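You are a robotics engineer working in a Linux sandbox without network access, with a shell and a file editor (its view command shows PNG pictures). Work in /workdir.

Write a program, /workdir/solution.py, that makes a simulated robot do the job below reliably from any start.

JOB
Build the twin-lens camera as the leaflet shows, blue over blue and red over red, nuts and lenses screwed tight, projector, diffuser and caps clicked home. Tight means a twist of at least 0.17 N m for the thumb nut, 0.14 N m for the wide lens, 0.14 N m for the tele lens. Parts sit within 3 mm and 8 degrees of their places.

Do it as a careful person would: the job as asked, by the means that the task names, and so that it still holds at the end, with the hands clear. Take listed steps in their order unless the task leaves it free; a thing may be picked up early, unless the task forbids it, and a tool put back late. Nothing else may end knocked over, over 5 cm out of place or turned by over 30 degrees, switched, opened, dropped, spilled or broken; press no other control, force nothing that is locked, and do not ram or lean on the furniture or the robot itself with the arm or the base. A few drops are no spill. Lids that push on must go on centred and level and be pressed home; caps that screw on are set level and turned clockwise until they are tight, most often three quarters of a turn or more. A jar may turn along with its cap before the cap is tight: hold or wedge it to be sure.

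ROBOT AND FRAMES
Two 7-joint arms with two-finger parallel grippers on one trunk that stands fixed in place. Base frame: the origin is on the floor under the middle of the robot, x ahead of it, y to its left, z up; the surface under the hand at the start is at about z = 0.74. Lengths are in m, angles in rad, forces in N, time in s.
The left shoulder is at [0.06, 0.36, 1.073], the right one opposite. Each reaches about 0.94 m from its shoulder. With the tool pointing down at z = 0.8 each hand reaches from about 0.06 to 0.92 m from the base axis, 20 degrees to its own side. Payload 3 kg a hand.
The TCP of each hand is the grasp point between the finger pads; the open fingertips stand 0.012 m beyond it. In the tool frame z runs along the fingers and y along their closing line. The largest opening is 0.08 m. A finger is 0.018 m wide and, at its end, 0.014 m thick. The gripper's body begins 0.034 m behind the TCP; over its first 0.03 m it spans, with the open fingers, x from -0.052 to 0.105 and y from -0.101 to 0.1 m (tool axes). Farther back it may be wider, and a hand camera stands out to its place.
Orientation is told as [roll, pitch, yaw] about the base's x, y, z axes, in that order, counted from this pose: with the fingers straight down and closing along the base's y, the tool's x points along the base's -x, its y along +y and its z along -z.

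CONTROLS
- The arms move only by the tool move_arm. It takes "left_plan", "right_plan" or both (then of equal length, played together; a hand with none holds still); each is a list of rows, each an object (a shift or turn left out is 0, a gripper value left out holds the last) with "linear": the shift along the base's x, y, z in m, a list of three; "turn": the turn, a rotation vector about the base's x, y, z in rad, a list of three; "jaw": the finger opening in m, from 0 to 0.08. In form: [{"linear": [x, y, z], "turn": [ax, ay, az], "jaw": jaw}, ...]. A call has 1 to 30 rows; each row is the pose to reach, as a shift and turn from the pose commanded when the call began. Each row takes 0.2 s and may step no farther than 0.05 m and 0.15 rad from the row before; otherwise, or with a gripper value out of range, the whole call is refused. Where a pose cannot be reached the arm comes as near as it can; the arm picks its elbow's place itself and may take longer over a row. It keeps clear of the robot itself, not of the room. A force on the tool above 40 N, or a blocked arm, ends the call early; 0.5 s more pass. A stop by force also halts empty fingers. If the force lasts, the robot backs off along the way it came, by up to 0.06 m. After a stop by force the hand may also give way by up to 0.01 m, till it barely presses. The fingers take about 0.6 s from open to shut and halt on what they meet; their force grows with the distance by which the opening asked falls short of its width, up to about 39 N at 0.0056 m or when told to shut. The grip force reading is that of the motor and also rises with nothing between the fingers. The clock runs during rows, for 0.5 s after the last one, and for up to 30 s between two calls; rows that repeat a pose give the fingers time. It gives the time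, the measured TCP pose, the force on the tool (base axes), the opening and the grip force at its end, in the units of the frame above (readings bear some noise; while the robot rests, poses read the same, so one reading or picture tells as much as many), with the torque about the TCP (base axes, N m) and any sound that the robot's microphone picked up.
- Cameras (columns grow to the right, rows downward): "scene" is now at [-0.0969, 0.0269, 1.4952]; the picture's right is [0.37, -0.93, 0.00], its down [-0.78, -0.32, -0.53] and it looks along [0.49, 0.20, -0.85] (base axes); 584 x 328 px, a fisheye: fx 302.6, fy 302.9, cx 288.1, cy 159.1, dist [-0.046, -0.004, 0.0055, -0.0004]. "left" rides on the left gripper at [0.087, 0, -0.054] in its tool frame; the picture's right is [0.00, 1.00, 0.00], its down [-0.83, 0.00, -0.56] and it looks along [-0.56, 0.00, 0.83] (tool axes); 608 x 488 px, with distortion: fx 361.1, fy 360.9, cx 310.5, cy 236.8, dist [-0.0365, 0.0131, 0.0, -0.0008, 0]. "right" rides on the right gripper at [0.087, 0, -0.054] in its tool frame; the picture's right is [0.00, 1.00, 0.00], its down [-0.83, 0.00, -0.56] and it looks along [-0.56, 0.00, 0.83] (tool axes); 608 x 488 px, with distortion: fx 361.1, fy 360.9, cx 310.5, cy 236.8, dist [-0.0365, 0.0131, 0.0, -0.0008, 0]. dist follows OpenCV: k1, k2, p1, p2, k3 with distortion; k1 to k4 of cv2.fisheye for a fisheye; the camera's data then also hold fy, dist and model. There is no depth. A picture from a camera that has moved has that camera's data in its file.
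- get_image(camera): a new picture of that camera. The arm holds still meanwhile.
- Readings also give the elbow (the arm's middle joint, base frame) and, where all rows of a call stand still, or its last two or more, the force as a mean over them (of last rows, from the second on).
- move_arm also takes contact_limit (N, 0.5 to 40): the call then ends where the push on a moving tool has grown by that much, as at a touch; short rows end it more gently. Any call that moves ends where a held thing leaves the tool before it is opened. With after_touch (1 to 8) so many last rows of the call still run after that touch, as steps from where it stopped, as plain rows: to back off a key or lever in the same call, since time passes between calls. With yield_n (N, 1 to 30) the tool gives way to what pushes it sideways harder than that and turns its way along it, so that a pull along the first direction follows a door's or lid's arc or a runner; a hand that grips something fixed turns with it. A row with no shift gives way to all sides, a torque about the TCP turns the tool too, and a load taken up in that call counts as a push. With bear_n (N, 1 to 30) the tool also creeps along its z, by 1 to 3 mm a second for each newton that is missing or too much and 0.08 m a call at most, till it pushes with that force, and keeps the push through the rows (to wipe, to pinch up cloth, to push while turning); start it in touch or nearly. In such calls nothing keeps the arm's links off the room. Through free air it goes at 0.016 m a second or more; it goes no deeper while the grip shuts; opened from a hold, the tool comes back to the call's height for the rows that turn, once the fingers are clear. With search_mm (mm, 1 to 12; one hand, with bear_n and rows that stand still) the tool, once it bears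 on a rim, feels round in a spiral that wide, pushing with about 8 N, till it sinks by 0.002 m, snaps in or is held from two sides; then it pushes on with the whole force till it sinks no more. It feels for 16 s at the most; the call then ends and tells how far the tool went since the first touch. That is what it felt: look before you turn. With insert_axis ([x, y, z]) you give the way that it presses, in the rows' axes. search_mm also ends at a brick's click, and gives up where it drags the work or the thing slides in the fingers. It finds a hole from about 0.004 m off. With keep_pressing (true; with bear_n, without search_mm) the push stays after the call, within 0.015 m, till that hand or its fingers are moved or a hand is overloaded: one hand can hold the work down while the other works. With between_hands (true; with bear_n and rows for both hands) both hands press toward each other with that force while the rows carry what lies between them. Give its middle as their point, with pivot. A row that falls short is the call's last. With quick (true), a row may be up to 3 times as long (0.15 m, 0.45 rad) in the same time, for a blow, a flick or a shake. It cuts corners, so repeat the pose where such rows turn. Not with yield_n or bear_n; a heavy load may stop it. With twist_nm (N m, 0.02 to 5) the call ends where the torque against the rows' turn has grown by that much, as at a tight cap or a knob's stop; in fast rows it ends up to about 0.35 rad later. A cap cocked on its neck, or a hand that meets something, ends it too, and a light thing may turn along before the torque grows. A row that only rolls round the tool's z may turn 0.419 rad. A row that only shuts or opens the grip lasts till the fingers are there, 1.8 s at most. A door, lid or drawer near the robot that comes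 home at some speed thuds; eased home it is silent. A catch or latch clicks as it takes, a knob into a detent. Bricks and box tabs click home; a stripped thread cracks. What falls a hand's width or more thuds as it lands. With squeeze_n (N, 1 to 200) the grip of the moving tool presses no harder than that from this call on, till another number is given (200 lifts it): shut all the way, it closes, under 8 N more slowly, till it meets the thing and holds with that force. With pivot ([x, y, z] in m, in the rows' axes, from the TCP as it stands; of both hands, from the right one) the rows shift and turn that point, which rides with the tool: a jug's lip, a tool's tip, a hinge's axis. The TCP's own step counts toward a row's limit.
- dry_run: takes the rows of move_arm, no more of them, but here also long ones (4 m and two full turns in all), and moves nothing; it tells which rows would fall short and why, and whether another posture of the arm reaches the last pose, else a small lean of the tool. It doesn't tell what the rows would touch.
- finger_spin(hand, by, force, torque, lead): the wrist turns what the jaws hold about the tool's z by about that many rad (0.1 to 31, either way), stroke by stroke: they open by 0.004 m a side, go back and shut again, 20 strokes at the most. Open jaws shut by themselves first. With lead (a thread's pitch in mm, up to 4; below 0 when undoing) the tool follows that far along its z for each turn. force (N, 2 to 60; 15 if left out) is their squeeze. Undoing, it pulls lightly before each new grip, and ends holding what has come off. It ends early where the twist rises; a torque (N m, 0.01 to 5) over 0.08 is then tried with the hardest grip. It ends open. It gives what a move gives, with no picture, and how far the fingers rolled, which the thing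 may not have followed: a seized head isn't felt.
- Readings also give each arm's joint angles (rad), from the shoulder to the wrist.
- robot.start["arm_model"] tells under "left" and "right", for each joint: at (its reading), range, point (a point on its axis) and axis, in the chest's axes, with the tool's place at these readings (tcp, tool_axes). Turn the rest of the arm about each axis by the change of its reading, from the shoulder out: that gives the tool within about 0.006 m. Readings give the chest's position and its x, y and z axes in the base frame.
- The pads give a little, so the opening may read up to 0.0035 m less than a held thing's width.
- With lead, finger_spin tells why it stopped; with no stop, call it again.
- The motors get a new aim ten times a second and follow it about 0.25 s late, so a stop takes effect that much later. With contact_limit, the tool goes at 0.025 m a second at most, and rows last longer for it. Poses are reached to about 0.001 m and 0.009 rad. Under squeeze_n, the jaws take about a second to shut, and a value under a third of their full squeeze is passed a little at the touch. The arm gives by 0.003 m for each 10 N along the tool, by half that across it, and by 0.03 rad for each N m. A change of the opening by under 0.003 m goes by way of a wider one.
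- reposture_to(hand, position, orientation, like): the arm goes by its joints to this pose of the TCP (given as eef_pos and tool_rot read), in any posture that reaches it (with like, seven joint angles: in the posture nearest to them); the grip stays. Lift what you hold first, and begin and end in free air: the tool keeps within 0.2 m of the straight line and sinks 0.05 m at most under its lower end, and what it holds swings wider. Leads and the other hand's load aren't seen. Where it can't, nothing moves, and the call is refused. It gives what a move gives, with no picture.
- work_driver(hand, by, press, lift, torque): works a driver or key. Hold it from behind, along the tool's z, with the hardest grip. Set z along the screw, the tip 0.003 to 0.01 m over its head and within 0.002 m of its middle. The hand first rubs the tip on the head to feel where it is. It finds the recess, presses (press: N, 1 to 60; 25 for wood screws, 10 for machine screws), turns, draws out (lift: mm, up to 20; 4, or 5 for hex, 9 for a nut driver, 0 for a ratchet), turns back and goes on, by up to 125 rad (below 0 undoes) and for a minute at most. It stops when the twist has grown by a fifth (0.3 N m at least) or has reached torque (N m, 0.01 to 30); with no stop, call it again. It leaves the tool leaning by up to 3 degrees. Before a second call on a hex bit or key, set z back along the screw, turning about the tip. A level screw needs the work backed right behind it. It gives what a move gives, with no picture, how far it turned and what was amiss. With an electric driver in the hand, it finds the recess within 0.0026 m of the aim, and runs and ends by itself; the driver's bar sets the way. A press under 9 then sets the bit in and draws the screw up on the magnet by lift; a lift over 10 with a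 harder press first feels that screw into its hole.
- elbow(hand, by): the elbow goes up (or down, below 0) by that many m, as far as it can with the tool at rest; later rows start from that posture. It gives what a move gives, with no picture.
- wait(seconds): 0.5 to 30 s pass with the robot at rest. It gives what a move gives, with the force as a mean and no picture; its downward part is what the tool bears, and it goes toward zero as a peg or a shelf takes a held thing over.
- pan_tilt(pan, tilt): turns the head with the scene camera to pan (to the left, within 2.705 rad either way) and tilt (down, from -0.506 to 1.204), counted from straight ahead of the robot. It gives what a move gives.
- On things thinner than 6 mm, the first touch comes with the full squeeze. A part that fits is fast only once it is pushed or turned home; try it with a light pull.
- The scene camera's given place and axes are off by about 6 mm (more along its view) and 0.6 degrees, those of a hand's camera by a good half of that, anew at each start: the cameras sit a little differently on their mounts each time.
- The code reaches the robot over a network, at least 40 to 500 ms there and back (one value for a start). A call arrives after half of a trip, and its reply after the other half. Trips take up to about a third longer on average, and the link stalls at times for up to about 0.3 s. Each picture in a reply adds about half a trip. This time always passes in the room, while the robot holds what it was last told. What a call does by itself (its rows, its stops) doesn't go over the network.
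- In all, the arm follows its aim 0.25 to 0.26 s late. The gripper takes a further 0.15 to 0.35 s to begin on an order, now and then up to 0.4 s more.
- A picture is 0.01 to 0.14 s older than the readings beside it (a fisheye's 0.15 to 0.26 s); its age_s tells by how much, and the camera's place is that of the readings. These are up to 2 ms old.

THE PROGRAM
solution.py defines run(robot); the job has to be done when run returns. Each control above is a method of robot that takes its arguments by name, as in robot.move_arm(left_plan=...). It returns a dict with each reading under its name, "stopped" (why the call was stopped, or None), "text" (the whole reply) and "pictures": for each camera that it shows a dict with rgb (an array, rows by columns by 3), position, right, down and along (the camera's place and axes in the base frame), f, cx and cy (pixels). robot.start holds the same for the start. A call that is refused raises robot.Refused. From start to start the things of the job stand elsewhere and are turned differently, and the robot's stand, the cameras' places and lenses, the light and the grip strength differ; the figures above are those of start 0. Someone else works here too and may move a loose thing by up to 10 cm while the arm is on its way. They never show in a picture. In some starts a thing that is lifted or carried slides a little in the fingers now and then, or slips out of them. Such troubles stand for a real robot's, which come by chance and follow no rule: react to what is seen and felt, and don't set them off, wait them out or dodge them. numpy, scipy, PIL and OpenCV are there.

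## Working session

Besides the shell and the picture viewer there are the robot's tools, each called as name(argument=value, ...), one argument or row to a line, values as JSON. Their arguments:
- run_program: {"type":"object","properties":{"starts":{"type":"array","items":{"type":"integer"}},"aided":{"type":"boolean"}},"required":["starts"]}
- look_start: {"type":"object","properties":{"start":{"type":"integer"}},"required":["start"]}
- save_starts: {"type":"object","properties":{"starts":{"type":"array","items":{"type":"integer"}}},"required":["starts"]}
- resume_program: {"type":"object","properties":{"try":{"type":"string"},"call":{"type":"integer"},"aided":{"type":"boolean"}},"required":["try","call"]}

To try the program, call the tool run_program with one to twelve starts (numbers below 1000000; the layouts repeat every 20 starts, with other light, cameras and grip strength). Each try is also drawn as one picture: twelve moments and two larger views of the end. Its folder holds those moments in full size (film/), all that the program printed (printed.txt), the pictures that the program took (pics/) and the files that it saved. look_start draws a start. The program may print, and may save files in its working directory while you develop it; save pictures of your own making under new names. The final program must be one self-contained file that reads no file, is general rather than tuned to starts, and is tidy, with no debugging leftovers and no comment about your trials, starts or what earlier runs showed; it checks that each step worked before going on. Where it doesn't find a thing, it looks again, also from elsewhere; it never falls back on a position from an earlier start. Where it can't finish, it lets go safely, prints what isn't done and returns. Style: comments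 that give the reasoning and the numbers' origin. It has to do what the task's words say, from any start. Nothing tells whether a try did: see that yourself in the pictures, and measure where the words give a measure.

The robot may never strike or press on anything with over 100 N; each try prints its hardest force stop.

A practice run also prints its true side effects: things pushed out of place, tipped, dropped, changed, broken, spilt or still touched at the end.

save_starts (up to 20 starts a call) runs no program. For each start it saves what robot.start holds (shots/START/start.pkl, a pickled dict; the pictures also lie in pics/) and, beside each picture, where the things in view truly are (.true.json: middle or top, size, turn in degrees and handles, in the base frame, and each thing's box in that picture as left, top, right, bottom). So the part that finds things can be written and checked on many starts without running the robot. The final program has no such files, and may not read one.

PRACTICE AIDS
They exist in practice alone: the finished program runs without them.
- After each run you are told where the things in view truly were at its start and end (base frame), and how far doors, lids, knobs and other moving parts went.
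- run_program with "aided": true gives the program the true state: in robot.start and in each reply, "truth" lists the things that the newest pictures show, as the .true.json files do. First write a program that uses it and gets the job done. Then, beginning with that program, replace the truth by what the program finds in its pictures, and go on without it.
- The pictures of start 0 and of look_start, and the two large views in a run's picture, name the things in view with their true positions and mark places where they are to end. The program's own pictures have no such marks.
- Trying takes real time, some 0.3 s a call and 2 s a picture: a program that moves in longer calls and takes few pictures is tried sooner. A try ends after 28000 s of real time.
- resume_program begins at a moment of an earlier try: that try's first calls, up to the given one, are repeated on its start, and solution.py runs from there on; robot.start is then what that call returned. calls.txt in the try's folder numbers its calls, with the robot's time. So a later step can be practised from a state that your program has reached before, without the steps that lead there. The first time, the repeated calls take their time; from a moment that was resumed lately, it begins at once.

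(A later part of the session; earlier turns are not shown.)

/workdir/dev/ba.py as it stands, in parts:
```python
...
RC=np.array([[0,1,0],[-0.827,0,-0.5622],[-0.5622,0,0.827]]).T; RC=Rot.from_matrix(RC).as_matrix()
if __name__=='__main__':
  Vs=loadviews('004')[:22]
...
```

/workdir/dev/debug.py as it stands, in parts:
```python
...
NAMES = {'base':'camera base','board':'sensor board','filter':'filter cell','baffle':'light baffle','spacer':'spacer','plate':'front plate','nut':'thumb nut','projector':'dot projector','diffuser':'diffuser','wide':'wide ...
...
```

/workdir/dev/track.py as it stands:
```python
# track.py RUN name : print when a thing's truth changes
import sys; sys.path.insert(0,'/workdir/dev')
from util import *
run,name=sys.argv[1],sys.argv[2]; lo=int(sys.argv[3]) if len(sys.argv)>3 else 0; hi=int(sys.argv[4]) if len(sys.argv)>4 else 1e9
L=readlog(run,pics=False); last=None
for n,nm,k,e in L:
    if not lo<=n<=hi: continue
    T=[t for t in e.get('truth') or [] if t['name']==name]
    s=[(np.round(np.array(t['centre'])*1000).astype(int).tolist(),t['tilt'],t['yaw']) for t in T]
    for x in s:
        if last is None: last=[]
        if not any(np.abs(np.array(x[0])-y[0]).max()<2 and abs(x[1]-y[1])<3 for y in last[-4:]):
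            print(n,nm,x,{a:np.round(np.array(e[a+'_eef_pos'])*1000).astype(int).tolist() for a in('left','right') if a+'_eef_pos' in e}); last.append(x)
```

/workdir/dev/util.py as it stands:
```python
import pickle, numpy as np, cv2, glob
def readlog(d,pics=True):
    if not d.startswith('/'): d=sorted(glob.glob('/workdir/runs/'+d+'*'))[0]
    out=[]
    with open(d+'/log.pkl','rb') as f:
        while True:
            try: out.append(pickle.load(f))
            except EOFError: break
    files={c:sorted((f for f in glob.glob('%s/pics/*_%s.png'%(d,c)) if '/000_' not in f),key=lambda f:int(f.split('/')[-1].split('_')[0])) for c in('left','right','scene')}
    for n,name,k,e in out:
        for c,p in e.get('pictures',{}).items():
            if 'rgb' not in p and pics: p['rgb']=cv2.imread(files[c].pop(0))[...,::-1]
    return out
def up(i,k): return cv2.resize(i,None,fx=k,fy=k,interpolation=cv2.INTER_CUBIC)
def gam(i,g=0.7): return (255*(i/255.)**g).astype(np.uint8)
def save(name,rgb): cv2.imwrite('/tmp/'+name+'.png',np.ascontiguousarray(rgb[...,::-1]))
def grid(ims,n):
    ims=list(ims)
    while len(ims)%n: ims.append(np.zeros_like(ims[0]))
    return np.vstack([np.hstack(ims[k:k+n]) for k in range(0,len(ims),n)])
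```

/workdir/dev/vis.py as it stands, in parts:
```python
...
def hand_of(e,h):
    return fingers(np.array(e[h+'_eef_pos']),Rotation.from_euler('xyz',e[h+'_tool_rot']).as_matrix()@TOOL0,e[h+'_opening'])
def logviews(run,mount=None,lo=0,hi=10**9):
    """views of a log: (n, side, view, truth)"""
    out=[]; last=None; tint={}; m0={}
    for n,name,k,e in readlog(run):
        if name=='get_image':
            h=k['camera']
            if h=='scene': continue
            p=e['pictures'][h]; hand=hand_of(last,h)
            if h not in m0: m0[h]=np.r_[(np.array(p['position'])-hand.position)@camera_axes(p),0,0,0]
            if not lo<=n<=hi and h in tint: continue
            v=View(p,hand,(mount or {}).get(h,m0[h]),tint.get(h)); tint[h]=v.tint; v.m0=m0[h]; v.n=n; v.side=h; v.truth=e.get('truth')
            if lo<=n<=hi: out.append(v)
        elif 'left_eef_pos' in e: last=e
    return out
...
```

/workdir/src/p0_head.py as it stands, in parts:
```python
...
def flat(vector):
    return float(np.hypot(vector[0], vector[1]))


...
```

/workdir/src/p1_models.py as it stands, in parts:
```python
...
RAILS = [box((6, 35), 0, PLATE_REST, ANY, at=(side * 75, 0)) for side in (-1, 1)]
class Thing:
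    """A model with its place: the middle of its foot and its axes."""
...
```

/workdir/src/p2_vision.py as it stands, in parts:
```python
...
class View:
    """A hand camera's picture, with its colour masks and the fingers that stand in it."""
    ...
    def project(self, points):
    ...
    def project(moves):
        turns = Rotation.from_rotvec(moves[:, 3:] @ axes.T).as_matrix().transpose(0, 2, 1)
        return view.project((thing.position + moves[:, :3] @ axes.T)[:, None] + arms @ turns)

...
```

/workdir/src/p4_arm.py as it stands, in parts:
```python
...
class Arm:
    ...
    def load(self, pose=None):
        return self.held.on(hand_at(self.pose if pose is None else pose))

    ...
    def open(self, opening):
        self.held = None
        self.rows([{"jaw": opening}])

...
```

run_program(
  starts=[130,131,132,133,134,135],
  aided=true,
)

```text
start 130: the program crashed; ended at 969 s after 624 calls; force stops 0; side effects: tc wide cap on the floor; picture: runs/025_start130/film.png
truly, at the start (base frame, m): camera base middle [0.665, 0.17, 0.771], turned -90.0 degrees; sensor board middle [0.769, 0.268, 0.747], turned 89.0 degrees; filter cell middle [0.756, 0.168, 0.747], turned -123.0 degrees; light baffle middle [0.55, 0.167, 0.751], turned 67.0 degrees; spacer middle [0.81, 0.2, 0.755], turned 54.0 degrees; sensor board middle [0.506, 0.529, 0.747], turned -60.0 degrees; filter cell middle [0.569, 0.296, 0.747], turned 3.0 degrees; light baffle middle [0.792, 0.507, 0.751], turned 50.0 degrees; spacer middle [0.671, -0.011, 0.755], turned -55.0 degrees; front plate middle [0.679, 0.425, 0.759], turned -76.0 degrees; thumb nut middle [0.771, -0.06, 0.747], turned -39.0 degrees; thumb nut middle [0.77, 0.089, 0.747],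 turned 127.0 degrees; dot projector middle [0.599, 0.021, 0.753], turned 8.0 degrees; diffuser middle [0.794, -0.192, 0.749], turned 24.0 degrees; wide lens middle [0.535, -0.128, 0.76], turned 95.0 degrees; lens cap middle [0.483, 0.173, 0.746], turned -8.0 degrees
truly, at the end (base frame, m): camera base middle [0.661, 0.167, 0.771], turned -93.0 degrees; spacer middle [0.656, 0.07, 0.773], turned -82.0 degrees; front plate middle [0.661, 0.168, 0.793], turned -93.0 degrees; thumb nut middle [0.656, 0.034, 0.747], turned -55.0 degrees; diffuser middle [0.607, -0.034, 0.749], turned -82.0 degrees; wide lens middle [0.518, 0.204, 0.76], turned 96.0 degrees; lens cap middle [0.555, 0.172, 0.006], turned 143.0 degrees; tele lens middle [0.631, -0.095, 0.77], turned -170.0 degrees; lens cap middle [0.753, 0.022, 0.746], turned -54.0 degrees; plate rest middle [0.679, 0.425, 0.747], turned -76.0 degrees
96 T[ 0.5 -0.9  0.9]tilt1
[522 793s] INJECTED at row 3 of 9
[522 793s]   STOP injected slip [657.8 107.9 851.4  -0.3   0.  -19.6]
[522 793s] diffuser the diffuser left the fingers
[536 822s]   unwind right -0.38 -> -0.01 [-0.1 -0.5  0.   2.   3.  -3. ]
[538 823s] DROP diffuser [658.1 107.7 831.5] [(array([607., -34., 749.]), 180)]
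[542 834s]   pick wide [-0.   1.2  0. ] 0.95 T[-0.1  0.7 -0.2]
[545 836s]   pick wide [-0.1 -0.1  0. ] 0.96 T[ 0.   0.8 -0.2]
[551 845s]   held [-0.1 -0.2 33. ] 0.039 0.97 T[ 0.1  1.  -0.2]
[554 852s] INJECTED at row 9 of 11
[554 852s]   STOP injected slip [662.7 216.9 856.1   0.2   0.1 -58.2]
[554 852s]   HEARD heard: thud, thud
[554 852s] wide the wide left the fingers
[568 877s] DROP wide [662.8 216.9 823.1] [(array([518., 204., 760.]), 90)]
[572 886s]   pick tele [-0.8  0.3  0. ] 0.93 T[-0.1 -0.8 -0.1]
[575 888s]   pick tele [0.  0.2 0. ] 0.95 T[-0.1 -1.  -0.1]
[587 903s]   held [ 0.   0.1 49.7] 0.0304 0.89 T[-0.5 -0.1 -0.1]
[588 904s]   set down right tele [ 0.6 -0.1  0.8 -0.   0.   1.2]
[596 922s]   pick tele [-0.5 -0.6  0. ] 0.93 T[-0.   0.2 -0.1]
[599 924s]   pick tele [ 0.1 -0.2  0. ] 0.94 T[-0.1  0.3 -0.1]
[606 934s]   held [-0.2 -0.1 49.4] 0.0302 0.94 T[ 0.4  0.6 -0.1]
[609 939s] INJECTED at row 0 of 7
[609 939s]   STOP injected slip [639.3 -10.6 880.8   0.1   0.2 -79.2]
[609 939s] tele the tele left the fingers
[624 968s] DROP tele [639.4 -10.7 831.4] [(array([631., -95., 770.]), 0)]
Traceback (most recent call last):
  File "solution.py", line 1566, in run
    _run(Log(robot))
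    ~~~~^^^^^^^^^^^^
  File "solution.py", line 1607, in _run
    job.fetch(step)
    ~~~~~~~~~^^^^^^
  File "solution.py", line 1203, in fetch
    part = min(parts or [self.seek(step.kind)],
  File "solution.py", line 1204, in <lambda>
    key=lambda thing: flat(thing.position - self.seat(step).position))
                                            ~~~~~~~~~^^^^^^
  File "solution.py", line 1175, in seat
    host = self.host(step)
  File "solution.py", line 1170, in host
    return min((thing for thing in self.work if thing.kind == step.host),
ValueError: min() iterable argument is empty

start 131: the program crashed; ended at 659 s after 460 calls; force stops 0; side effects: none; picture: runs/025_start131/film.png
truly, at the start (base frame, m): camera base middle [0.457, 0.176, 0.771], turned 80.0 degrees; sensor board middle [0.359, 0.385, 0.747], turned -41.0 degrees; filter cell middle [0.407, 0.516, 0.747], turned -142.0 degrees; light baffle middle [0.444, 0.442, 0.751], turned 16.0 degrees; spacer middle [0.57, 0.195, 0.755], turned -10.0 degrees; sensor board middle [0.349, 0.154, 0.747], turned -73.0 degrees; light baffle middle [0.359, 0.313, 0.751], turned -159.0 degrees; spacer middle [0.595, 0.02, 0.755], turned 144.0 degrees; front plate middle [0.561, 0.433, 0.759], turned -87.0 degrees; thumb nut middle [0.553, 0.097, 0.747], turned -123.0 degrees; thumb nut middle [0.553, -0.188, 0.747], turned 111.0 degrees; dot projector middle [0.339, -0.277, 0.753], turned 170.0 degrees; diffuser middle [0.709, -0.241, 0.749], turned 167.0 degrees; wide lens middle [0.325, 0.017, 0.76], turned -58.0 degrees; lens cap middle [0.432, -0.03, 0.746], turned -101.0 degrees; tele lens middle [0.461, -0.178, 0.77], turned 30.0 degrees
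truly, at the end (base frame, m): camera base middle [0.457, 0.176, 0.771], turned 80.0 degrees; sensor board middle [0.466, 0.224, 0.769], turned -100.0 degrees; filter cell middle [0.466, 0.224, 0.778], turned 177.0 degrees; light baffle middle [0.465, 0.224, 0.775], turned -29.0 degrees; spacer middle [0.504, 0.251, 0.773], turned -53.0 degrees; sensor board middle [0.448, 0.127, 0.769], turned -101.0 degrees; filter cell middle [0.448, 0.127, 0.778], turned 14.0 degrees; light baffle middle [0.448, 0.127, 0.775], turned 178.0 degrees; spacer middle [0.584, 0.025, 0.755], turned 141.0 degrees; front plate middle [0.561, 0.433, 0.759], turned -87.0 degrees; thumb nut middle [0.538, 0.076, 0.752], turned -102.0 degrees; thumb nut middle [0.519, 0.007, 0.747], turned 107.0 degrees; dot projector middle [0.457, 0.176, 0.773], turned -176.0 degrees; diffuser middle [0.709, -0.241, 0.749], turned 167.0 degrees; wide lens middle [0.325, 0.017, 0.76], turned -58.0 degrees; lens cap middle [0.432, -0.03, 0.746], turned -101.0 degrees
  0.  -2. ]
[365 522s]   pick spacer [0.2 0.2 0. ] 0.95 T[-0.5 -0.6 -0. ]
[368 524s]   pick spacer [ 0.  -0.1  0. ] 0.93 T[-0.5 -0.4 -0. ]
[380 537s]   held [-0.6  0.1 26.4] 0.015 0.89 T[-0.8 -0.4 -0. ]
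[383 544s] INJECTED at row 7 of 10
[383 544s]   STOP injected slip [474.  273.  853.2  -0.4   0.1 -73.9]
[383 544s] spacer the spacer left the fingers
[397 565s] DROP spacer [474.  272.4 826.8] [(array([504., 251., 773.]), 0), (array([584.,  25., 755.]), 0)]
[400 571s]   pick nut [ 0.9 -0.1  0. ] 1.0 T[ 0.2  0.7 -0. ]
[403 573s]   pick nut [-0.1 -0.   0. ] 0.98 T[ 0.2  0.7 -0. ]
[409 580s]   held [ 0.4  0.2 18. ] 0.023 0.95 T[ 0.4  0.1 -0. ]
[412 587s] INJECTED at row 9 of 15
[412 587s]   STOP injected slip [456.9  81.3 842.2  -0.2  -0.4 -78.7]
[412 587s] nut the nut left the fingers
[426 608s] DROP nut [456.8  81.5 824.2] [(array([538.,  76., 752.]), 90)]
[430 617s]   pick nut [1.  0.3 0. ] 1.0 T[-0.4  0.3 -0. ]
[433 619s]   pick nut [ 0.3 -0.1  0. ] 1.0 T[-0.6  0.4 -0. ]
[441 628s]   held [-0.3  0.1 17.8] 0.0225 0.99 T[-0.7  0.9 -0. ]
[444 634s] INJECTED at row 4 of 12
[444 634s]   STOP injected slip [502.6 104.3 823.2   0.    0.3 -59.2]
[444 634s] nut the nut left the fingers
[453 647s]   unwind left -0.51 -> 0.012 [-0.2  0.2 -0.1 -1.   4.  -3. ]
[458 657s]   unwind left 0.42 -> 0.117 [ 0.1  0.1 -0.1  2.   0.   4. ]
[460 658s] DROP nut [502.7 104.1 805.4] [(array([538.,  76., 752.]), 90), (array([519.,   7., 747.]), 0)]
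Traceback (most recent call last):
  File "solution.py", line 1566, in run
    _run(Log(robot))
    ~~~~^^^^^^^^^^^^
  File "solution.py", line 1607, in _run
    job.fetch(step)
    ~~~~~~~~~^^^^^^
  File "solution.py", line 1203, in fetch
    part = min(parts or [self.seek(step.kind)],
  File "solution.py", line 1204, in <lambda>
    key=lambda thing: flat(thing.position - self.seat(step).position))
                                            ~~~~~~~~~^^^^^^
  File "solution.py", line 1175, in seat
    host = self.host(step)
  File "solution.py", line 1170, in host
    return min((thing for thing in self.work if thing.kind == step.host),
ValueError: min() iterable argument is empty

start 132: the program crashed; ended at 822 s after 557 calls; force stops 0; side effects: none; picture: runs/025_start132/film.png
truly, at the start (base frame, m): camera base middle [0.41, 0.07, 0.771], turned -103.0 degrees; sensor board middle [0.646, 0.105, 0.747], turned 158.0 degrees; filter cell middle [0.583, 0.183, 0.747], turned -171.0 degrees; light baffle middle [0.664, 0.353, 0.751], turned -158.0 degrees; spacer middle [0.565, 0.057, 0.755], turned -22.0 degrees; sensor board middle [0.47, 0.265, 0.747], turned -120.0 degrees; light baffle middle [0.474, 0.456, 0.751], turned 137.0 degrees; front plate middle [0.579, 0.351, 0.759], turned -81.0 degrees; dot projector middle [0.68, -0.302, 0.753], turned 99.0 degrees; diffuser middle [0.642, 0.014, 0.749], turned -176.0 degrees; wide lens middle [0.568, -0.162, 0.76], turned -99.0 degrees; lens cap middle [0.481, -0.195, 0.746], turned -25.0 degrees; tele lens middle [0.613, -0.273, 0.77], turned -85.0 degrees; lens cap middle [0.526, -0.02, 0.746], turned -115.0 degrees; leaflet middle [0.852, 0.073, 0.873], turned -89.0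 degrees; plate rest middle [0.579, 0.351, 0.747], turned -81.0 degrees
truly, at the end (base frame, m): camera base middle [0.409, 0.068, 0.771], turned -103.0 degrees; sensor board middle [0.42, 0.117, 0.769], turned 77.0 degrees; filter cell middle [0.397, 0.019, 0.778], turned 160.0 degrees; light baffle middle [0.481, 0.183, 0.751], turned 160.0 degrees; spacer middle [0.474, 0.133, 0.755], turned -23.0 degrees; sensor board middle [0.397, 0.019, 0.769], turned -103.0 degrees; filter cell middle [0.421, 0.117, 0.778], turned 121.0 degrees; light baffle middle [0.356, 0.315, 0.751], turned -179.0 degrees; spacer middle [0.391, -0.089, 0.755], turned 137.0 degrees; front plate middle [0.579, 0.351, 0.759], turned -81.0 degrees; thumb nut middle [0.391, -0.069, 0.75], turned -33.0 degrees; thumb nut middle [0.341, -0.099, 0.752], turned -123.0 degrees; dot projector middle [0.488, -0.009, 0.753], turned -61.0 degrees; wide lens middle [0.568, -0.162, 0.76], turned -99.0 degrees; lens cap middle [0.481, -0.195, 0.746], turned -25.0 degrees; tele lens middle [0.613, -0.273, 0.77], turned -85.0 degrees
0.8 -0. ]
[455 660s]   held [ 0.2  0.2 17.5] 0.0233 0.98 T[-0.  -0.8 -0. ]
[456 661s]   set down right nut [ 0.4 -0.2  0.8  0.  -0.   1.3]
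[464 680s]   pick nut [-0.9  0.   0. ] 1.0 T[-0.4  0.1 -0. ]
[467 682s]   pick nut [ 0.2 -0.1  0. ] 0.99 T[-0.6  0.3 -0. ]
[479 695s]   held [-0.   0.2 17.7] 0.0233 0.83 T[-0.5  0.4 -0. ]
[482 701s] INJECTED at row 4 of 12
[482 701s]   STOP injected slip [408.   21.7 841.8   0.1   0.1 -62.2]
[482 701s] nut the nut left the fingers
[488 711s]   unwind left -0.61 -> -0.201 [0.1 0.1 0.  2.  4.  1. ]
[490 716s]   unwind right 0.53 -> 0.527 [ 0.  -0.1 -0.1  0.   0.   0. ]
[498 734s]   unwind right 0.5 -> 0.18 [-0.2  0.2  0.3  0.   0.   5. ]
[500 735s] DROP nut [408.   21.7 824.1] [(array([392., -66., 749.]), 28)]
[503 741s]   pick nut [0.4 0.9 0. ] 1.0 T[-0.5 -0.1 -0. ]
[506 743s]   pick nut [-0.  -0.4  0. ] 1.0 T[-0.5  0.3 -0. ]
[515 752s]   held [-0.5  0.2 18. ] 0.023 0.99 T[-0.5 -0.4 -0. ]
[516 753s]   set down right nut [ 0.4 -0.2  0.8  0.  -0.   1.3]
[524 771s]   pick nut [-0.2 -0.3  0. ] 1.0 T[ 0.3 -0.3 -0. ]
[527 774s]   pick nut [ 0.2 -0.2  0. ] 0.99 T[ 0.1 -0.1 -0. ]
[539 786s]   held [-0.1  0.  17.3] 0.0231 0.79 T[ 0.3  0.2 -0. ]tilt1
[542 793s] INJECTED at row 3 of 5
[542 793s]   STOP injected slip [385.2 -24.3 843.4   0.1  -0.2 -89. ]
[542 793s] nut the nut left the fingers
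[557 821s] DROP nut [385.2 -24.4 826.1] [(array([391., -69., 750.]), 41), (array([341., -99., 752.]), 90)]
Traceback (most recent call last):
  File "solution.py", line 1566, in run
    _run(Log(robot))
    ~~~~^^^^^^^^^^^^
  File "solution.py", line 1607, in _run
    job.fetch(step)
    ~~~~~~~~~^^^^^^
  File "solution.py", line 1203, in fetch
    part = min(parts or [self.seek(step.kind)],
  File "solution.py", line 1204, in <lambda>
    key=lambda thing: flat(thing.position - self.seat(step).position))
                                            ~~~~~~~~~^^^^^^
  File "solution.py", line 1175, in seat
    host = self.host(step)
  File "solution.py", line 1170, in host
    return min((thing for thing in self.work if thing.kind == step.host),
ValueError: min() iterable argument is empty

start 133: the program crashed; ended at 772 s after 526 calls; force stops 0; side effects: none; picture: runs/025_start133/film.png
truly, at the start (base frame, m): camera base middle [0.476, 0.178, 0.771], turned -89.0 degrees; sensor board middle [0.319, 0.337, 0.747], turned 104.0 degrees; light baffle middle [0.392, 0.245, 0.751], turned 67.0 degrees; spacer middle [0.637, 0.054, 0.755], turned -108.0 degrees; sensor board middle [0.587, 0.23, 0.747], turned -70.0 degrees; filter cell middle [0.44, 0.358, 0.747], turned 75.0 degrees; light baffle middle [0.43, 0.592, 0.751], turned -50.0 degrees; spacer middle [0.604, -0.218, 0.755], turned 133.0 degrees; front plate middle [0.586, 0.464, 0.759], turned -76.0 degrees; thumb nut middle [0.535, -0.006, 0.747], turned 129.0 degrees; thumb nut middle [0.281, -0.03, 0.747], turned -160.0 degrees; dot projector middle [0.421, -0.141, 0.753], turned -82.0 degrees; diffuser middle [0.477, -0.254, 0.749], turned -161.0 degrees; wide lens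 middle [0.307, 0.212, 0.76], turned 3.0 degrees; lens cap middle [0.342, 0.123, 0.746], turned 52.0 degrees; tele lens middle [0.544, -0.293, 0.77], turned -121.0 degrees
truly, at the end (base frame, m): camera base middle [0.476, 0.178, 0.771], turned -89.0 degrees; sensor board middle [0.477, 0.128, 0.769], turned 91.0 degrees; filter cell middle [0.42, 0.375, 0.75], turned 110.0 degrees; light baffle middle [0.393, 0.244, 0.751], turned 67.0 degrees; spacer middle [0.529, 0.206, 0.755], turned -141.0 degrees; sensor board middle [0.475, 0.228, 0.769], turned -89.0 degrees; filter cell middle [0.442, 0.361, 0.747], turned 89.0 degrees; light baffle middle [0.445, 0.266, 0.775], turned -148.0 degrees; spacer middle [0.526, -0.13, 0.755], turned -172.0 degrees; front plate middle [0.586, 0.464, 0.759], turned -76.0 degrees; thumb nut middle [0.494, 0.19, 0.767], turned 163.0 degrees; thumb nut middle [0.363, 0.018, 0.747], turned -126.0 degrees; dot projector middle [0.457, -0.008, 0.753], turned 66.0 degrees; diffuser middle [0.477, -0.254, 0.749], turned -161.0 degrees; wide lens middle [0.307, 0.209, 0.76], turned 10.0 degrees; lens cap middle [0.342, 0.123, 0.746], turned 52.0 degrees
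nd right -0.36 -> -0.365 [ 0.1  0.3 -0.1  1.   1.  -3. ]
[433 627s]   pick nut [ 0.4 -0.1  0. ] 0.98 T[ 0.   0.8 -0. ]
[436 629s]   pick nut [ 0.1 -0.   0. ] 0.99 T[-0.1  0.8 -0. ]
[444 637s]   held [ 0.   0.1 17.9] 0.023 0.98 T[-0.2  0.9 -0. ]
[447 643s] INJECTED at row 7 of 11
[447 643s]   STOP injected slip [473.9 276.8 846.9  -0.1  -0.1 -22.4]
[447 643s] nut the nut left the fingers
[461 665s] DROP nut [473.9 276.8 829. ] [(array([494., 190., 767.]), 15), (array([281., -30., 747.]), 0)]
[465 674s]   pick nut [0. 0. 0.] 0.0 T[-333.4  183.8   -0. ]
[467 678s]   unwind right -0.35 -> -0.017 [ 0.6  0.3 -0.1  3.  -3.   0. ]
[469 679s] seek nut [(0.81, array([ 522.5, -118.9,  740. ]))]
[474 690s]   pick nut [10.  1.  0.] 0.0 T[-251.5   87.9   -0. ]
[479 700s] seek nut [(0.78, array([ 527.3, -124.9,  740. ]))]
[483 708s]   pick nut [ 5.3 -4.9  0. ] 0.0 T[-251.6   99.8   -0. ]
[487 716s] seek nut []
[490 722s] seek nut [(0.79, array([ 520.5, -130.7,  740. ])), (0.96, array([281. , -29.9, 740. ]))]
[494 731s]   pick nut [-0.2 -0.3  0. ] 0.99 T[ 0.2  0.2 -0. ]
[497 734s]   pick nut [-0.  0.  0.] 0.99 T[ 0.3  0.2 -0. ]
[509 744s]   held [ 0.6  0.  17.5] 0.0229 0.91 T[ 0.4  0.5 -0. ]
[512 750s] INJECTED at row 5 of 13
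[512 750s]   STOP injected slip [412.7  46.2 833.7  -0.1   0.  -49.6]
[512 750s] nut the nut left the fingers
[526 772s] DROP nut [412.3  46.6 816.2] [(array([494., 190., 767.]), 15), (array([363.,  18., 747.]), 0)]
Traceback (most recent call last):
  File "solution.py", line 1566, in run
    _run(Log(robot))
    ~~~~^^^^^^^^^^^^
  File "solution.py", line 1607, in _run
    job.fetch(step)
    ~~~~~~~~~^^^^^^
  File "solution.py", line 1203, in fetch
    part = min(parts or [self.seek(step.kind)],
  File "solution.py", line 1204, in <lambda>
    key=lambda thing: flat(thing.position - self.seat(step).position))
                                            ~~~~~~~~~^^^^^^
  File "solution.py", line 1175, in seat
    host = self.host(step)
  File "solution.py", line 1170, in host
    return min((thing for thing in self.work if thing.kind == step.host),
ValueError: min() iterable argument is empty

start 134: the program crashed; ended at 1327 s after 833 calls; force stops 0; side effects: none; picture: runs/025_start134/film.png
truly, at the start (base frame, m): camera base middle [0.5, 0.179, 0.771], turned -172.0 degrees; sensor board middle [0.414, 0.597, 0.747], turned -153.0 degrees; filter cell middle [0.467, 0.272, 0.747], turned 166.0 degrees; light baffle middle [0.418, 0.342, 0.751], turned 150.0 degrees; spacer middle [0.7, 0.171, 0.755], turned 61.0 degrees; sensor board middle [0.702, 0.259, 0.747], turned -143.0 degrees; filter cell middle [0.559, 0.31, 0.747], turned 40.0 degrees; light baffle middle [0.611, 0.276, 0.751], turned 85.0 degrees; spacer middle [0.447, 0.022, 0.755], turned -22.0 degrees; front plate middle [0.566, 0.514, 0.759], turned -66.0 degrees; thumb nut middle [0.613, -0.004, 0.747], turned -35.0 degrees; thumb nut middle [0.554, -0.158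, 0.747], turned -53.0 degrees; dot projector middle [0.405, -0.156, 0.753], turned 77.0 degrees; diffuser middle [0.402, -0.007, 0.749], turned 28.0 degrees; wide lens middle [0.536, -0.065, 0.76], turned 144.0 degrees; lens cap middle [0.667, -0.207, 0.746], turned 139.0 degrees
truly, at the end (base frame, m): camera base middle [0.49, 0.18, 0.771], turned -173.0 degrees; sensor board middle [0.441, 0.175, 0.769], turned 7.0 degrees; filter cell middle [0.539, 0.187, 0.778], turned -178.0 degrees; light baffle middle [0.441, 0.174, 0.775], turned 37.0 degrees; spacer middle [0.587, 0.191, 0.773], turned 22.0 degrees; sensor board middle [0.539, 0.187, 0.769], turned -173.0 degrees; light baffle middle [0.539, 0.187, 0.775], turned 167.0 degrees; spacer middle [0.393, 0.169, 0.773], turned 50.0 degrees; front plate middle [0.49, 0.181, 0.793], turned -173.0 degrees; thumb nut middle [0.587, 0.192, 0.801], turned 163.0 degrees; thumb nut middle [0.393, 0.168, 0.801], turned 84.0 degrees; dot projector middle [0.49, 0.18, 0.773], turned 165.0 degrees; diffuser middle [0.471, 0.106, 0.752], turned 113.0 degrees; wide lens middle [0.553, 0.075, 0.76], turned 157.0 degrees; lens cap middle [0.667, -0.207, 0.746], turned 139.0 degrees; tele lens middle [0.44, 0.175, 0.827], turned -71.0 degrees
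.3 1.3 0. ] 1.0 T[-0.5 -1.5  0.9]
[748 1180s]   pick diffuser [0.2 0.2 0. ] 0.99 T[-0.7 -1.7  0.9]
[758 1192s]   held [ 0.2  0.1 20.8] 0.0221 0.97 T[-0.3 -1.8  0.9]
[761 1198s] INJECTED at row 5 of 9
[761 1198s]   STOP injected slip [488.5 181.1 838.6  -0.2   0.2 -45. ]
[761 1198s] diffuser the diffuser left the fingers
[775 1223s] DROP diffuser [488.2 181.2 817.8] [(array([471., 106., 752.]), 93)]
[778 1230s]   pick wide [0.1 0.9 0. ] 0.97 T[ 0.5  0.3 -0.2]
[781 1233s]   pick wide [ 0.3 -0.1  0. ] 0.96 T[ 0.2  0.5 -0.2]
[786 1240s]   held [ 0.1  0.2 32.7] 0.039 0.95 T[-0.2  0.6 -0.2]
[789 1247s] INJECTED at row 3 of 9
[789 1247s]   STOP injected slip [537.8 123.4 849.3   0.1   0.1 -45.2]
[789 1247s] wide the wide left the fingers
[798 1262s]   unwind left -0.4 -> 0.038 [ 0.4 -0.1  0.   2.   4.  -1. ]
[803 1274s]   unwind left 0.5 -> 0.106 [ 0.2  0.5 -0.3  1.  -2.   0. ]
[805 1275s] DROP wide [537.7 123.5 816.6] [(array([553.,  75., 760.]), 90)]
[808 1282s]   pick tele [-0.3  1.4  0. ] 0.94 T[ 0.1  1.  -0.1]
[811 1286s]   pick tele [-0.1  0.1  0. ] 0.92 T[ 0.2  0.9 -0.1]
[815 1293s]   held [-0.5  0.  48.2] 0.0305 0.95 T[-0.3  1.2 -0.1]
[818 1300s] INJECTED at row 6 of 7
[818 1300s]   STOP injected slip [439.  174.7 870.4   0.   -0.3 -71.1]
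[818 1300s] tele the tele left the fingers
[831 1325s]   unwind left -0.49 -> -0.016 [0.3 0.4 0.1 2.  0.  2. ]
[833 1326s] DROP tele [439.2 174.  822.2] [(array([440., 175., 827.]), 0)]
Traceback (most recent call last):
  File "solution.py", line 1566, in run
    _run(Log(robot))
    ~~~~^^^^^^^^^^^^
  File "solution.py", line 1607, in _run
    job.fetch(step)
    ~~~~~~~~~^^^^^^
  File "solution.py", line 1203, in fetch
    part = min(parts or [self.seek(step.kind)],
  File "solution.py", line 1204, in <lambda>
    key=lambda thing: flat(thing.position - self.seat(step).position))
                                            ~~~~~~~~~^^^^^^
  File "solution.py", line 1175, in seat
    host = self.host(step)
  File "solution.py", line 1170, in host
    return min((thing for thing in self.work if thing.kind == step.host),
ValueError: min() iterable argument is empty

start 135: the program crashed; ended at 831 s after 491 calls; force stops 0; side effects: none; picture: runs/025_start135/film.png
truly, at the start (base frame, m): camera base middle [0.515, 0.12, 0.771], turned -90.0 degrees; sensor board middle [0.423, 0.341, 0.747], turned -106.0 degrees; filter cell middle [0.471, 0.403, 0.747], turned -131.0 degrees; light baffle middle [0.368, 0.432, 0.751], turned -93.0 degrees; spacer middle [0.447, -0.13, 0.755], turned 25.0 degrees; sensor board middle [0.339, 0.339, 0.747], turned -7.0 degrees; filter cell middle [0.61, 0.267, 0.747], turned 110.0 degrees; light baffle middle [0.39, 0.249, 0.751], turned -117.0 degrees; spacer middle [0.492, -0.295, 0.755], turned 78.0 degrees; front plate middle [0.594, 0.414, 0.759], turned -119.0 degrees; thumb nut middle [0.519, -0.136, 0.747], turned -122.0 degrees; thumb nut middle [0.66, -0.084, 0.747], turned 145.0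 degrees; dot projector middle [0.343, -0.174, 0.753], turned 129.0 degrees; diffuser middle [0.714, -0.232, 0.749], turned 150.0 degrees; wide lens middle [0.5, -0.079, 0.76], turned 5.0 degrees; lens cap middle [0.438, 0.146, 0.746], turned -85.0 degrees
truly, at the end (base frame, m): camera base middle [0.51, 0.122, 0.771], turned -91.0 degrees; sensor board middle [0.509, 0.073, 0.769], turned -91.0 degrees; filter cell middle [0.509, 0.072, 0.778], turned -169.0 degrees; light baffle middle [0.458, 0.179, 0.76], turned -132.0 degrees; spacer middle [0.484, 0.129, 0.766], turned 17.0 degrees; sensor board middle [0.512, 0.172, 0.769], turned -91.0 degrees; light baffle middle [0.449, 0.206, 0.751], turned -84.0 degrees; spacer middle [0.485, -0.048, 0.755], turned 121.0 degrees; front plate middle [0.594, 0.414, 0.759], turned -119.0 degrees; thumb nut middle [0.6, -0.196, 0.747], turned -105.0 degrees; thumb nut middle [0.652, -0.071, 0.747], turned 143.0 degrees; dot projector middle [0.406, 0.117, 0.751], turned -90.0 degrees; diffuser middle [0.714, -0.232, 0.749], turned 150.0 degrees; wide lens middle [0.5, -0.079, 0.76], turned 5.0 degrees; lens cap middle [0.438, 0.146, 0.746], turned -85.0 degrees; tele lens middle [0.632, 0.152, 0.77], turned 107.0 degrees
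 -0. ]
[383 637s]   set down right spacer [ 0.4 -0.2  0.8  0.   0.   1.2]
[391 657s]   pick spacer [ 0.3 -0.8  0. ] 0.92 T[-0.5 -0.4 -0. ]
[394 660s]   pick spacer [-0.4 -0.5  0. ] 0.86 T[-0.1  0.1 -0. ]
[404 672s]   held [-0.1  0.3 26.7] 0.0153 0.88 T[-0.  -0.1 -0. ]
[407 679s] INJECTED at row 4 of 7
[407 679s]   STOP injected slip [506.7  23.6 853.8  -0.3   0.4 -64.3]
[407 679s] spacer the spacer left the fingers
[422 708s] DROP spacer [506.6  23.6 827.1] [(array([484., 129., 766.]), 90), (array([485., -48., 755.]), 0)]
[426 720s]   pick nut [ 0.4 -0.1  0. ] 0.98 T[-0.9 -0.4 -0. ]
[429 724s]   pick nut [0.1 0.3 0. ] 0.99 T[-1.  -0.6 -0. ]
[439 736s]   held [-0.1  0.3 18.2] 0.0231 0.93 T[-1.3  0.3 -0. ]
[442 742s] INJECTED at row 0 of 9
[442 742s]   STOP injected slip [605.9  31.3 811.   -0.2  -0.1  -8.3]
[442 742s] nut the nut left the fingers
[456 770s]   unwind right -0.35 -> -0.03 [ 0.1 -0.3 -0.4  3.   0.  -2. ]
[458 772s] DROP nut [606.   31.2 792.8] [(array([652., -71., 747.]), 0)]
[462 784s]   pick nut [ 0.1 -0.1  0. ] 0.99 T[-0.   0.6 -0. ]
[465 787s]   pick nut [-0.3 -0.1  0. ] 0.94 T[ 0.3  0.7 -0. ]
[473 796s]   held [-1.4  0.1 16.9] 0.023 0.72 T[-0.3  0.6 -0. ]
[476 802s] INJECTED at row 0 of 5
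[476 802s]   STOP injected slip [511.1 -15.8 835.3  -0.1   0.2 -76.1]
[476 802s] nut the nut left the fingers
[491 830s] DROP nut [511.4 -17.1 818.4] [(array([ 600., -196.,  747.]), 180), (array([652., -71., 747.]), 0)]
Traceback (most recent call last):
  File "solution.py", line 1566, in run
    _run(Log(robot))
    ~~~~^^^^^^^^^^^^
  File "solution.py", line 1607, in _run
    job.fetch(step)
    ~~~~~~~~~^^^^^^
  File "solution.py", line 1203, in fetch
    part = min(parts or [self.seek(step.kind)],
  File "solution.py", line 1204, in <lambda>
    key=lambda thing: flat(thing.position - self.seat(step).position))
                                            ~~~~~~~~~^^^^^^
  File "solution.py", line 1175, in seat
    host = self.host(step)
  File "solution.py", line 1170, in host
    return min((thing for thing in self.work if thing.kind == step.host),
ValueError: min() iterable argument is empty
```

```bash
cd /workdir; grep -h -E "DROP|build" runs/025_*/printed.txt | sed 's/array//g' | cut -c1-150; cd dev; python track.py 025_start130 'lens cap' 520 600 | cut -c1-170
```

```text
[101 159s] build 10
[430 652s] DROP nut [667.9 264.9 826.4] [(([675., 247., 806.]), 90)]
[484 735s] DROP nut [657.7  67.9 827.2] [(([656.,  34., 747.]), 0)]
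[538 823s] DROP diffuser [658.1 107.7 831.5] [(([607., -34., 749.]), 180)]
[568 877s] DROP wide [662.8 216.9 823.1] [(([518., 204., 760.]), 90)]
[624 968s] DROP tele [639.4 -10.7 831.4] [(([631., -95., 770.]), 0)]
[98 138s] build 7
[360 511s] DROP spacer [528.5  45.9 817.3] [(([584.,  25., 755.]), 0)]
[397 565s] DROP spacer [474.  272.4 826.8] [(([504., 251., 773.]), 0), (([584.,  25., 755.]), 0)]
[426 608s] DROP nut [456.8  81.5 824.2] [(([538.,  76., 752.]), 90)]
[460 658s] DROP nut [502.7 104.1 805.4] [(([538.,  76., 752.]), 90), (([519.,   7., 747.]), 0)]
[102 146s] build 4
[271 384s] DROP baffle [418.7 119.9 831.3] [(([481., 183., 751.]), 0)]
[307 438s] DROP baffle [399.4  15.8 830.2] [(([481., 183., 751.]), 0), (([356., 315., 751.]), 0)]
[370 534s] DROP projector [410.3  65.9 790.7] [(([488.,  -9., 753.]), 180)]
[405 586s] DROP spacer [430.6 168.9 825.9] [(([474., 133., 755.]), 0)]
[439 639s] DROP spacer [387.3 -27.3 828.4] [(([474., 133., 755.]), 0), (([392., -81., 755.]), 0)]
[500 735s] DROP nut [408.   21.7 824.1] [(([392., -66., 749.]), 28)]
[557 821s] DROP nut [385.2 -24.4 826.1] [(([391., -69., 750.]), 41), (([341., -99., 752.]), 90)]
[100 143s] build 2
[201 291s] DROP filter [457.5 292.9 829.3] [(([441., 362., 747.]), 0)]
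[236 337s] DROP filter [433.9 249.4 799.4] [(([442., 361., 747.]), 0)]
[270 384s] DROP baffle [421.6 238.6 809.6] [(([393., 244., 751.]), 0)]
[300 430s] DROP baffle [477.7 125.5 831.5] [(([393., 244., 751.]), 0), (([445., 266., 775.]), 90)]
[337 481s] DROP projector [474.1 176.3 831.3] [(([457.,  -8., 753.]), 180)]
[372 533s] DROP spacer [474.7 277.4 825. ] [(([529., 206., 755.]), 0)]
[428 616s] DROP spacer [497.8  -5.9 811.9] [(([ 526., -130.,  755.]), 0)]
[461 665s] DROP nut [473.9 276.8 829. ] [(([494., 190., 767.]), 15), (([281., -30., 747.]), 0)]
[526 772s] DROP nut [412.3  46.6 816.2] [(([494., 190., 767.]), 15), (([363.,  18., 747.]), 0)]
[98 163s] build 12
[775 1223s] DROP diffuser [488.2 181.2 817.8] [(([471., 106., 752.]), 93)]
[805 1275s] DROP wide [537.7 123.5 816.6] [(([553.,  75., 760.]), 90)]
[833 1326s] DROP tele [439.2 174.  822.2] [(([440., 175., 827.]), 0)]
[98 160s] build 4
[271 453s] DROP baffle [511.7 169.8 810.4] [(([457., 199., 759.]), 34)]
[301 505s] DROP baffle [512.4  71.8 809.9] [(([457., 178., 760.]), 57), (([449., 206., 751.]), 0)]
[334 559s] DROP projector [512.5 120.9 811.4] [(([406., 117., 751.]), 90)]
[365 611s] DROP spacer [513.6 220.5 829.1] [(([484., 129., 766.]), 90)]
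[422 708s] DROP spacer [506.6  23.6 827.1] [(([484., 129., 766.]), 90), (([485., -48., 755.]), 0)]
[458 772s] DROP nut [606.   31.2 792.8] [(([652., -71., 747.]), 0)]
[491 830s] DROP nut [511.4 -17.1 818.4] [(([ 600., -196.,  747.]), 180), (([652., -71., 747.]), 0)]
520 move_arm ([483, 173, 746], 0, -8.0) {'left': [642, -41, 780], 'right': [600, -377, 1080]}
520 move_arm ([753, 22, 746], 0, -54.0) {'left': [642, -41, 780], 'right': [600, -377, 1080]}
553 move_arm ([434, 160, 746], 20, 11.0) {'left': [663, 217, 856], 'right': [600, -380, 1080]}
554 move_arm ([555, 172, 6], 180, 143.0) {'left': [663, 217, 856], 'right': [600, -380, 1080]}
```

```bash
cd /workdir/dev; cat > drops.py <<'EOF'
from vis import *
import os
def load_drops(runs='025_*'):
    out=[]
    for d in sorted(glob.glob('/workdir/runs/'+runs)):
        cache='/tmp/drops_%s.pkl'%os.path.basename(d)
        if not os.path.exists(cache):
            D=[]
            with open(d+'/drops.pkl','rb') as f:
                while True:
                    try: D.append(pickle.load(f))
                    except EOFError: break
            L=readlog(d); byn={n:(name,k,e) for n,name,k,e in L}
            for x in D:
                x['pics']=[(byn[n][1]['camera'],byn[n][2]['pictures'][byn[n][1]['camera']],{a:b for a,b in byn[n-1][2].items() if a!='pictures'},byn[n][2].get('truth')) for n in x['ns']]
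                x['run']=os.path.basename(d)
            pickle.dump(D,open(cache,'wb'))
        out+=pickle.load(open(cache,'rb'))
    return out
def views_of(x):
    return [View(p,hand_of(e,h),x['mounts'][h]) for h,p,e,t in x['pics']]
def known_of(x,names=('work','loose','fixed')):
    return [Thing(k,p,a,RAILS if k=='rails' else None) for n in names for k,p,a in x['known'][n]]
def truth_of(x):
    T=[t for p in x['pics'] for t in p[3] or [] if t['name']==NAMES[x['kind']]]
    return min(T,key=lambda t:flat(x['at']-t['centre']))
if __name__=='__main__':
    D=load_drops(); ims=[]
    for i,x in enumerate(D):
        t=truth_of(x); print(i,x['run'][4:],x['kind'],np.round(np.array(t['centre'])*1000),t['tilt'])
        if t['tilt']>3 or t['centre'][2]>0.772:
            row=[]
            for v in views_of(x):
                u=v.project(np.array(t['centre']))
                row.append(gam(up(cv2.getRectSubPix(v.rgb.astype(np.uint8),(90,90),tuple(u.tolist())),1.8),0.75))
            im=np.ascontiguousarray(np.hstack(row)); cv2.putText(im,'%d %s %d'%(i,x['kind'],t['tilt']),(3,12),0,0.45,(255,255,0)); ims.append(im)
    save('a',util.grid(ims,3))
EOF
python drops.py | awk '{printf "%s | ", $0} END{print ""}'
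```

```text
0 start130 nut [675. 247. 806.] 90 | 1 start130 nut [656.  34. 747.] 0 | 2 start130 diffuser [607. -34. 749.] 180 | 3 start130 wide [518. 204. 760.] 90 | 4 start130 tele [631. -95. 770.] 0 | 5 start131 spacer [584.  25. 755.] 0 | 6 start131 spacer [504. 251. 773.] 0 | 7 start131 nut [538.  76. 752.] 90 | 8 start131 nut [538.  76. 752.] 90 | 9 start132 baffle [481. 183. 751.] 0 | 10 start132 baffle [481. 183. 751.] 0 | 11 start132 projector [488.  -9. 753.] 180 | 12 start132 spacer [474. 133. 755.] 0 | 13 start132 spacer [392. -81. 755.] 0 | 14 start132 nut [392. -66. 749.] 28 | 15 start132 nut [391. -69. 750.] 41 | 16 start133 filter [441. 362. 747.] 0 | 17 start133 filter [442. 361. 747.] 0 | 18 start133 baffle [393. 244. 751.] 0 | 19 start133 baffle [445. 266. 775.] 90 | 20 start133 projector [457.  -8. 753.] 180 | 21 start133 spacer [529. 206. 755.] 0 | 22 start133 spacer [ 526. -130.  755.] 0 | 23 start133 nut [494. 190. 767.] 15 | 24 start133 nut [363.  18. 747.] 0 | 25 start134 diffuser [471. 106. 752.] 93 | 26 start134 wide [553.  75. 760.] 90 | 27 start134 tele [440. 175. 827.] 0 | 28 start135 baffle [457. 199. 759.] 34 | 29 start135 baffle [457. 178. 760.] 57 | 30 start135 projector [406. 117. 751.] 90 | 31 start135 spacer [484. 129. 766.] 90 | 32 start135 spacer [485. -48. 755.] 0 | 33 start135 nut [652. -71. 747.] 0 | 34 start135 nut [652. -71. 747.] 0 | 
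```

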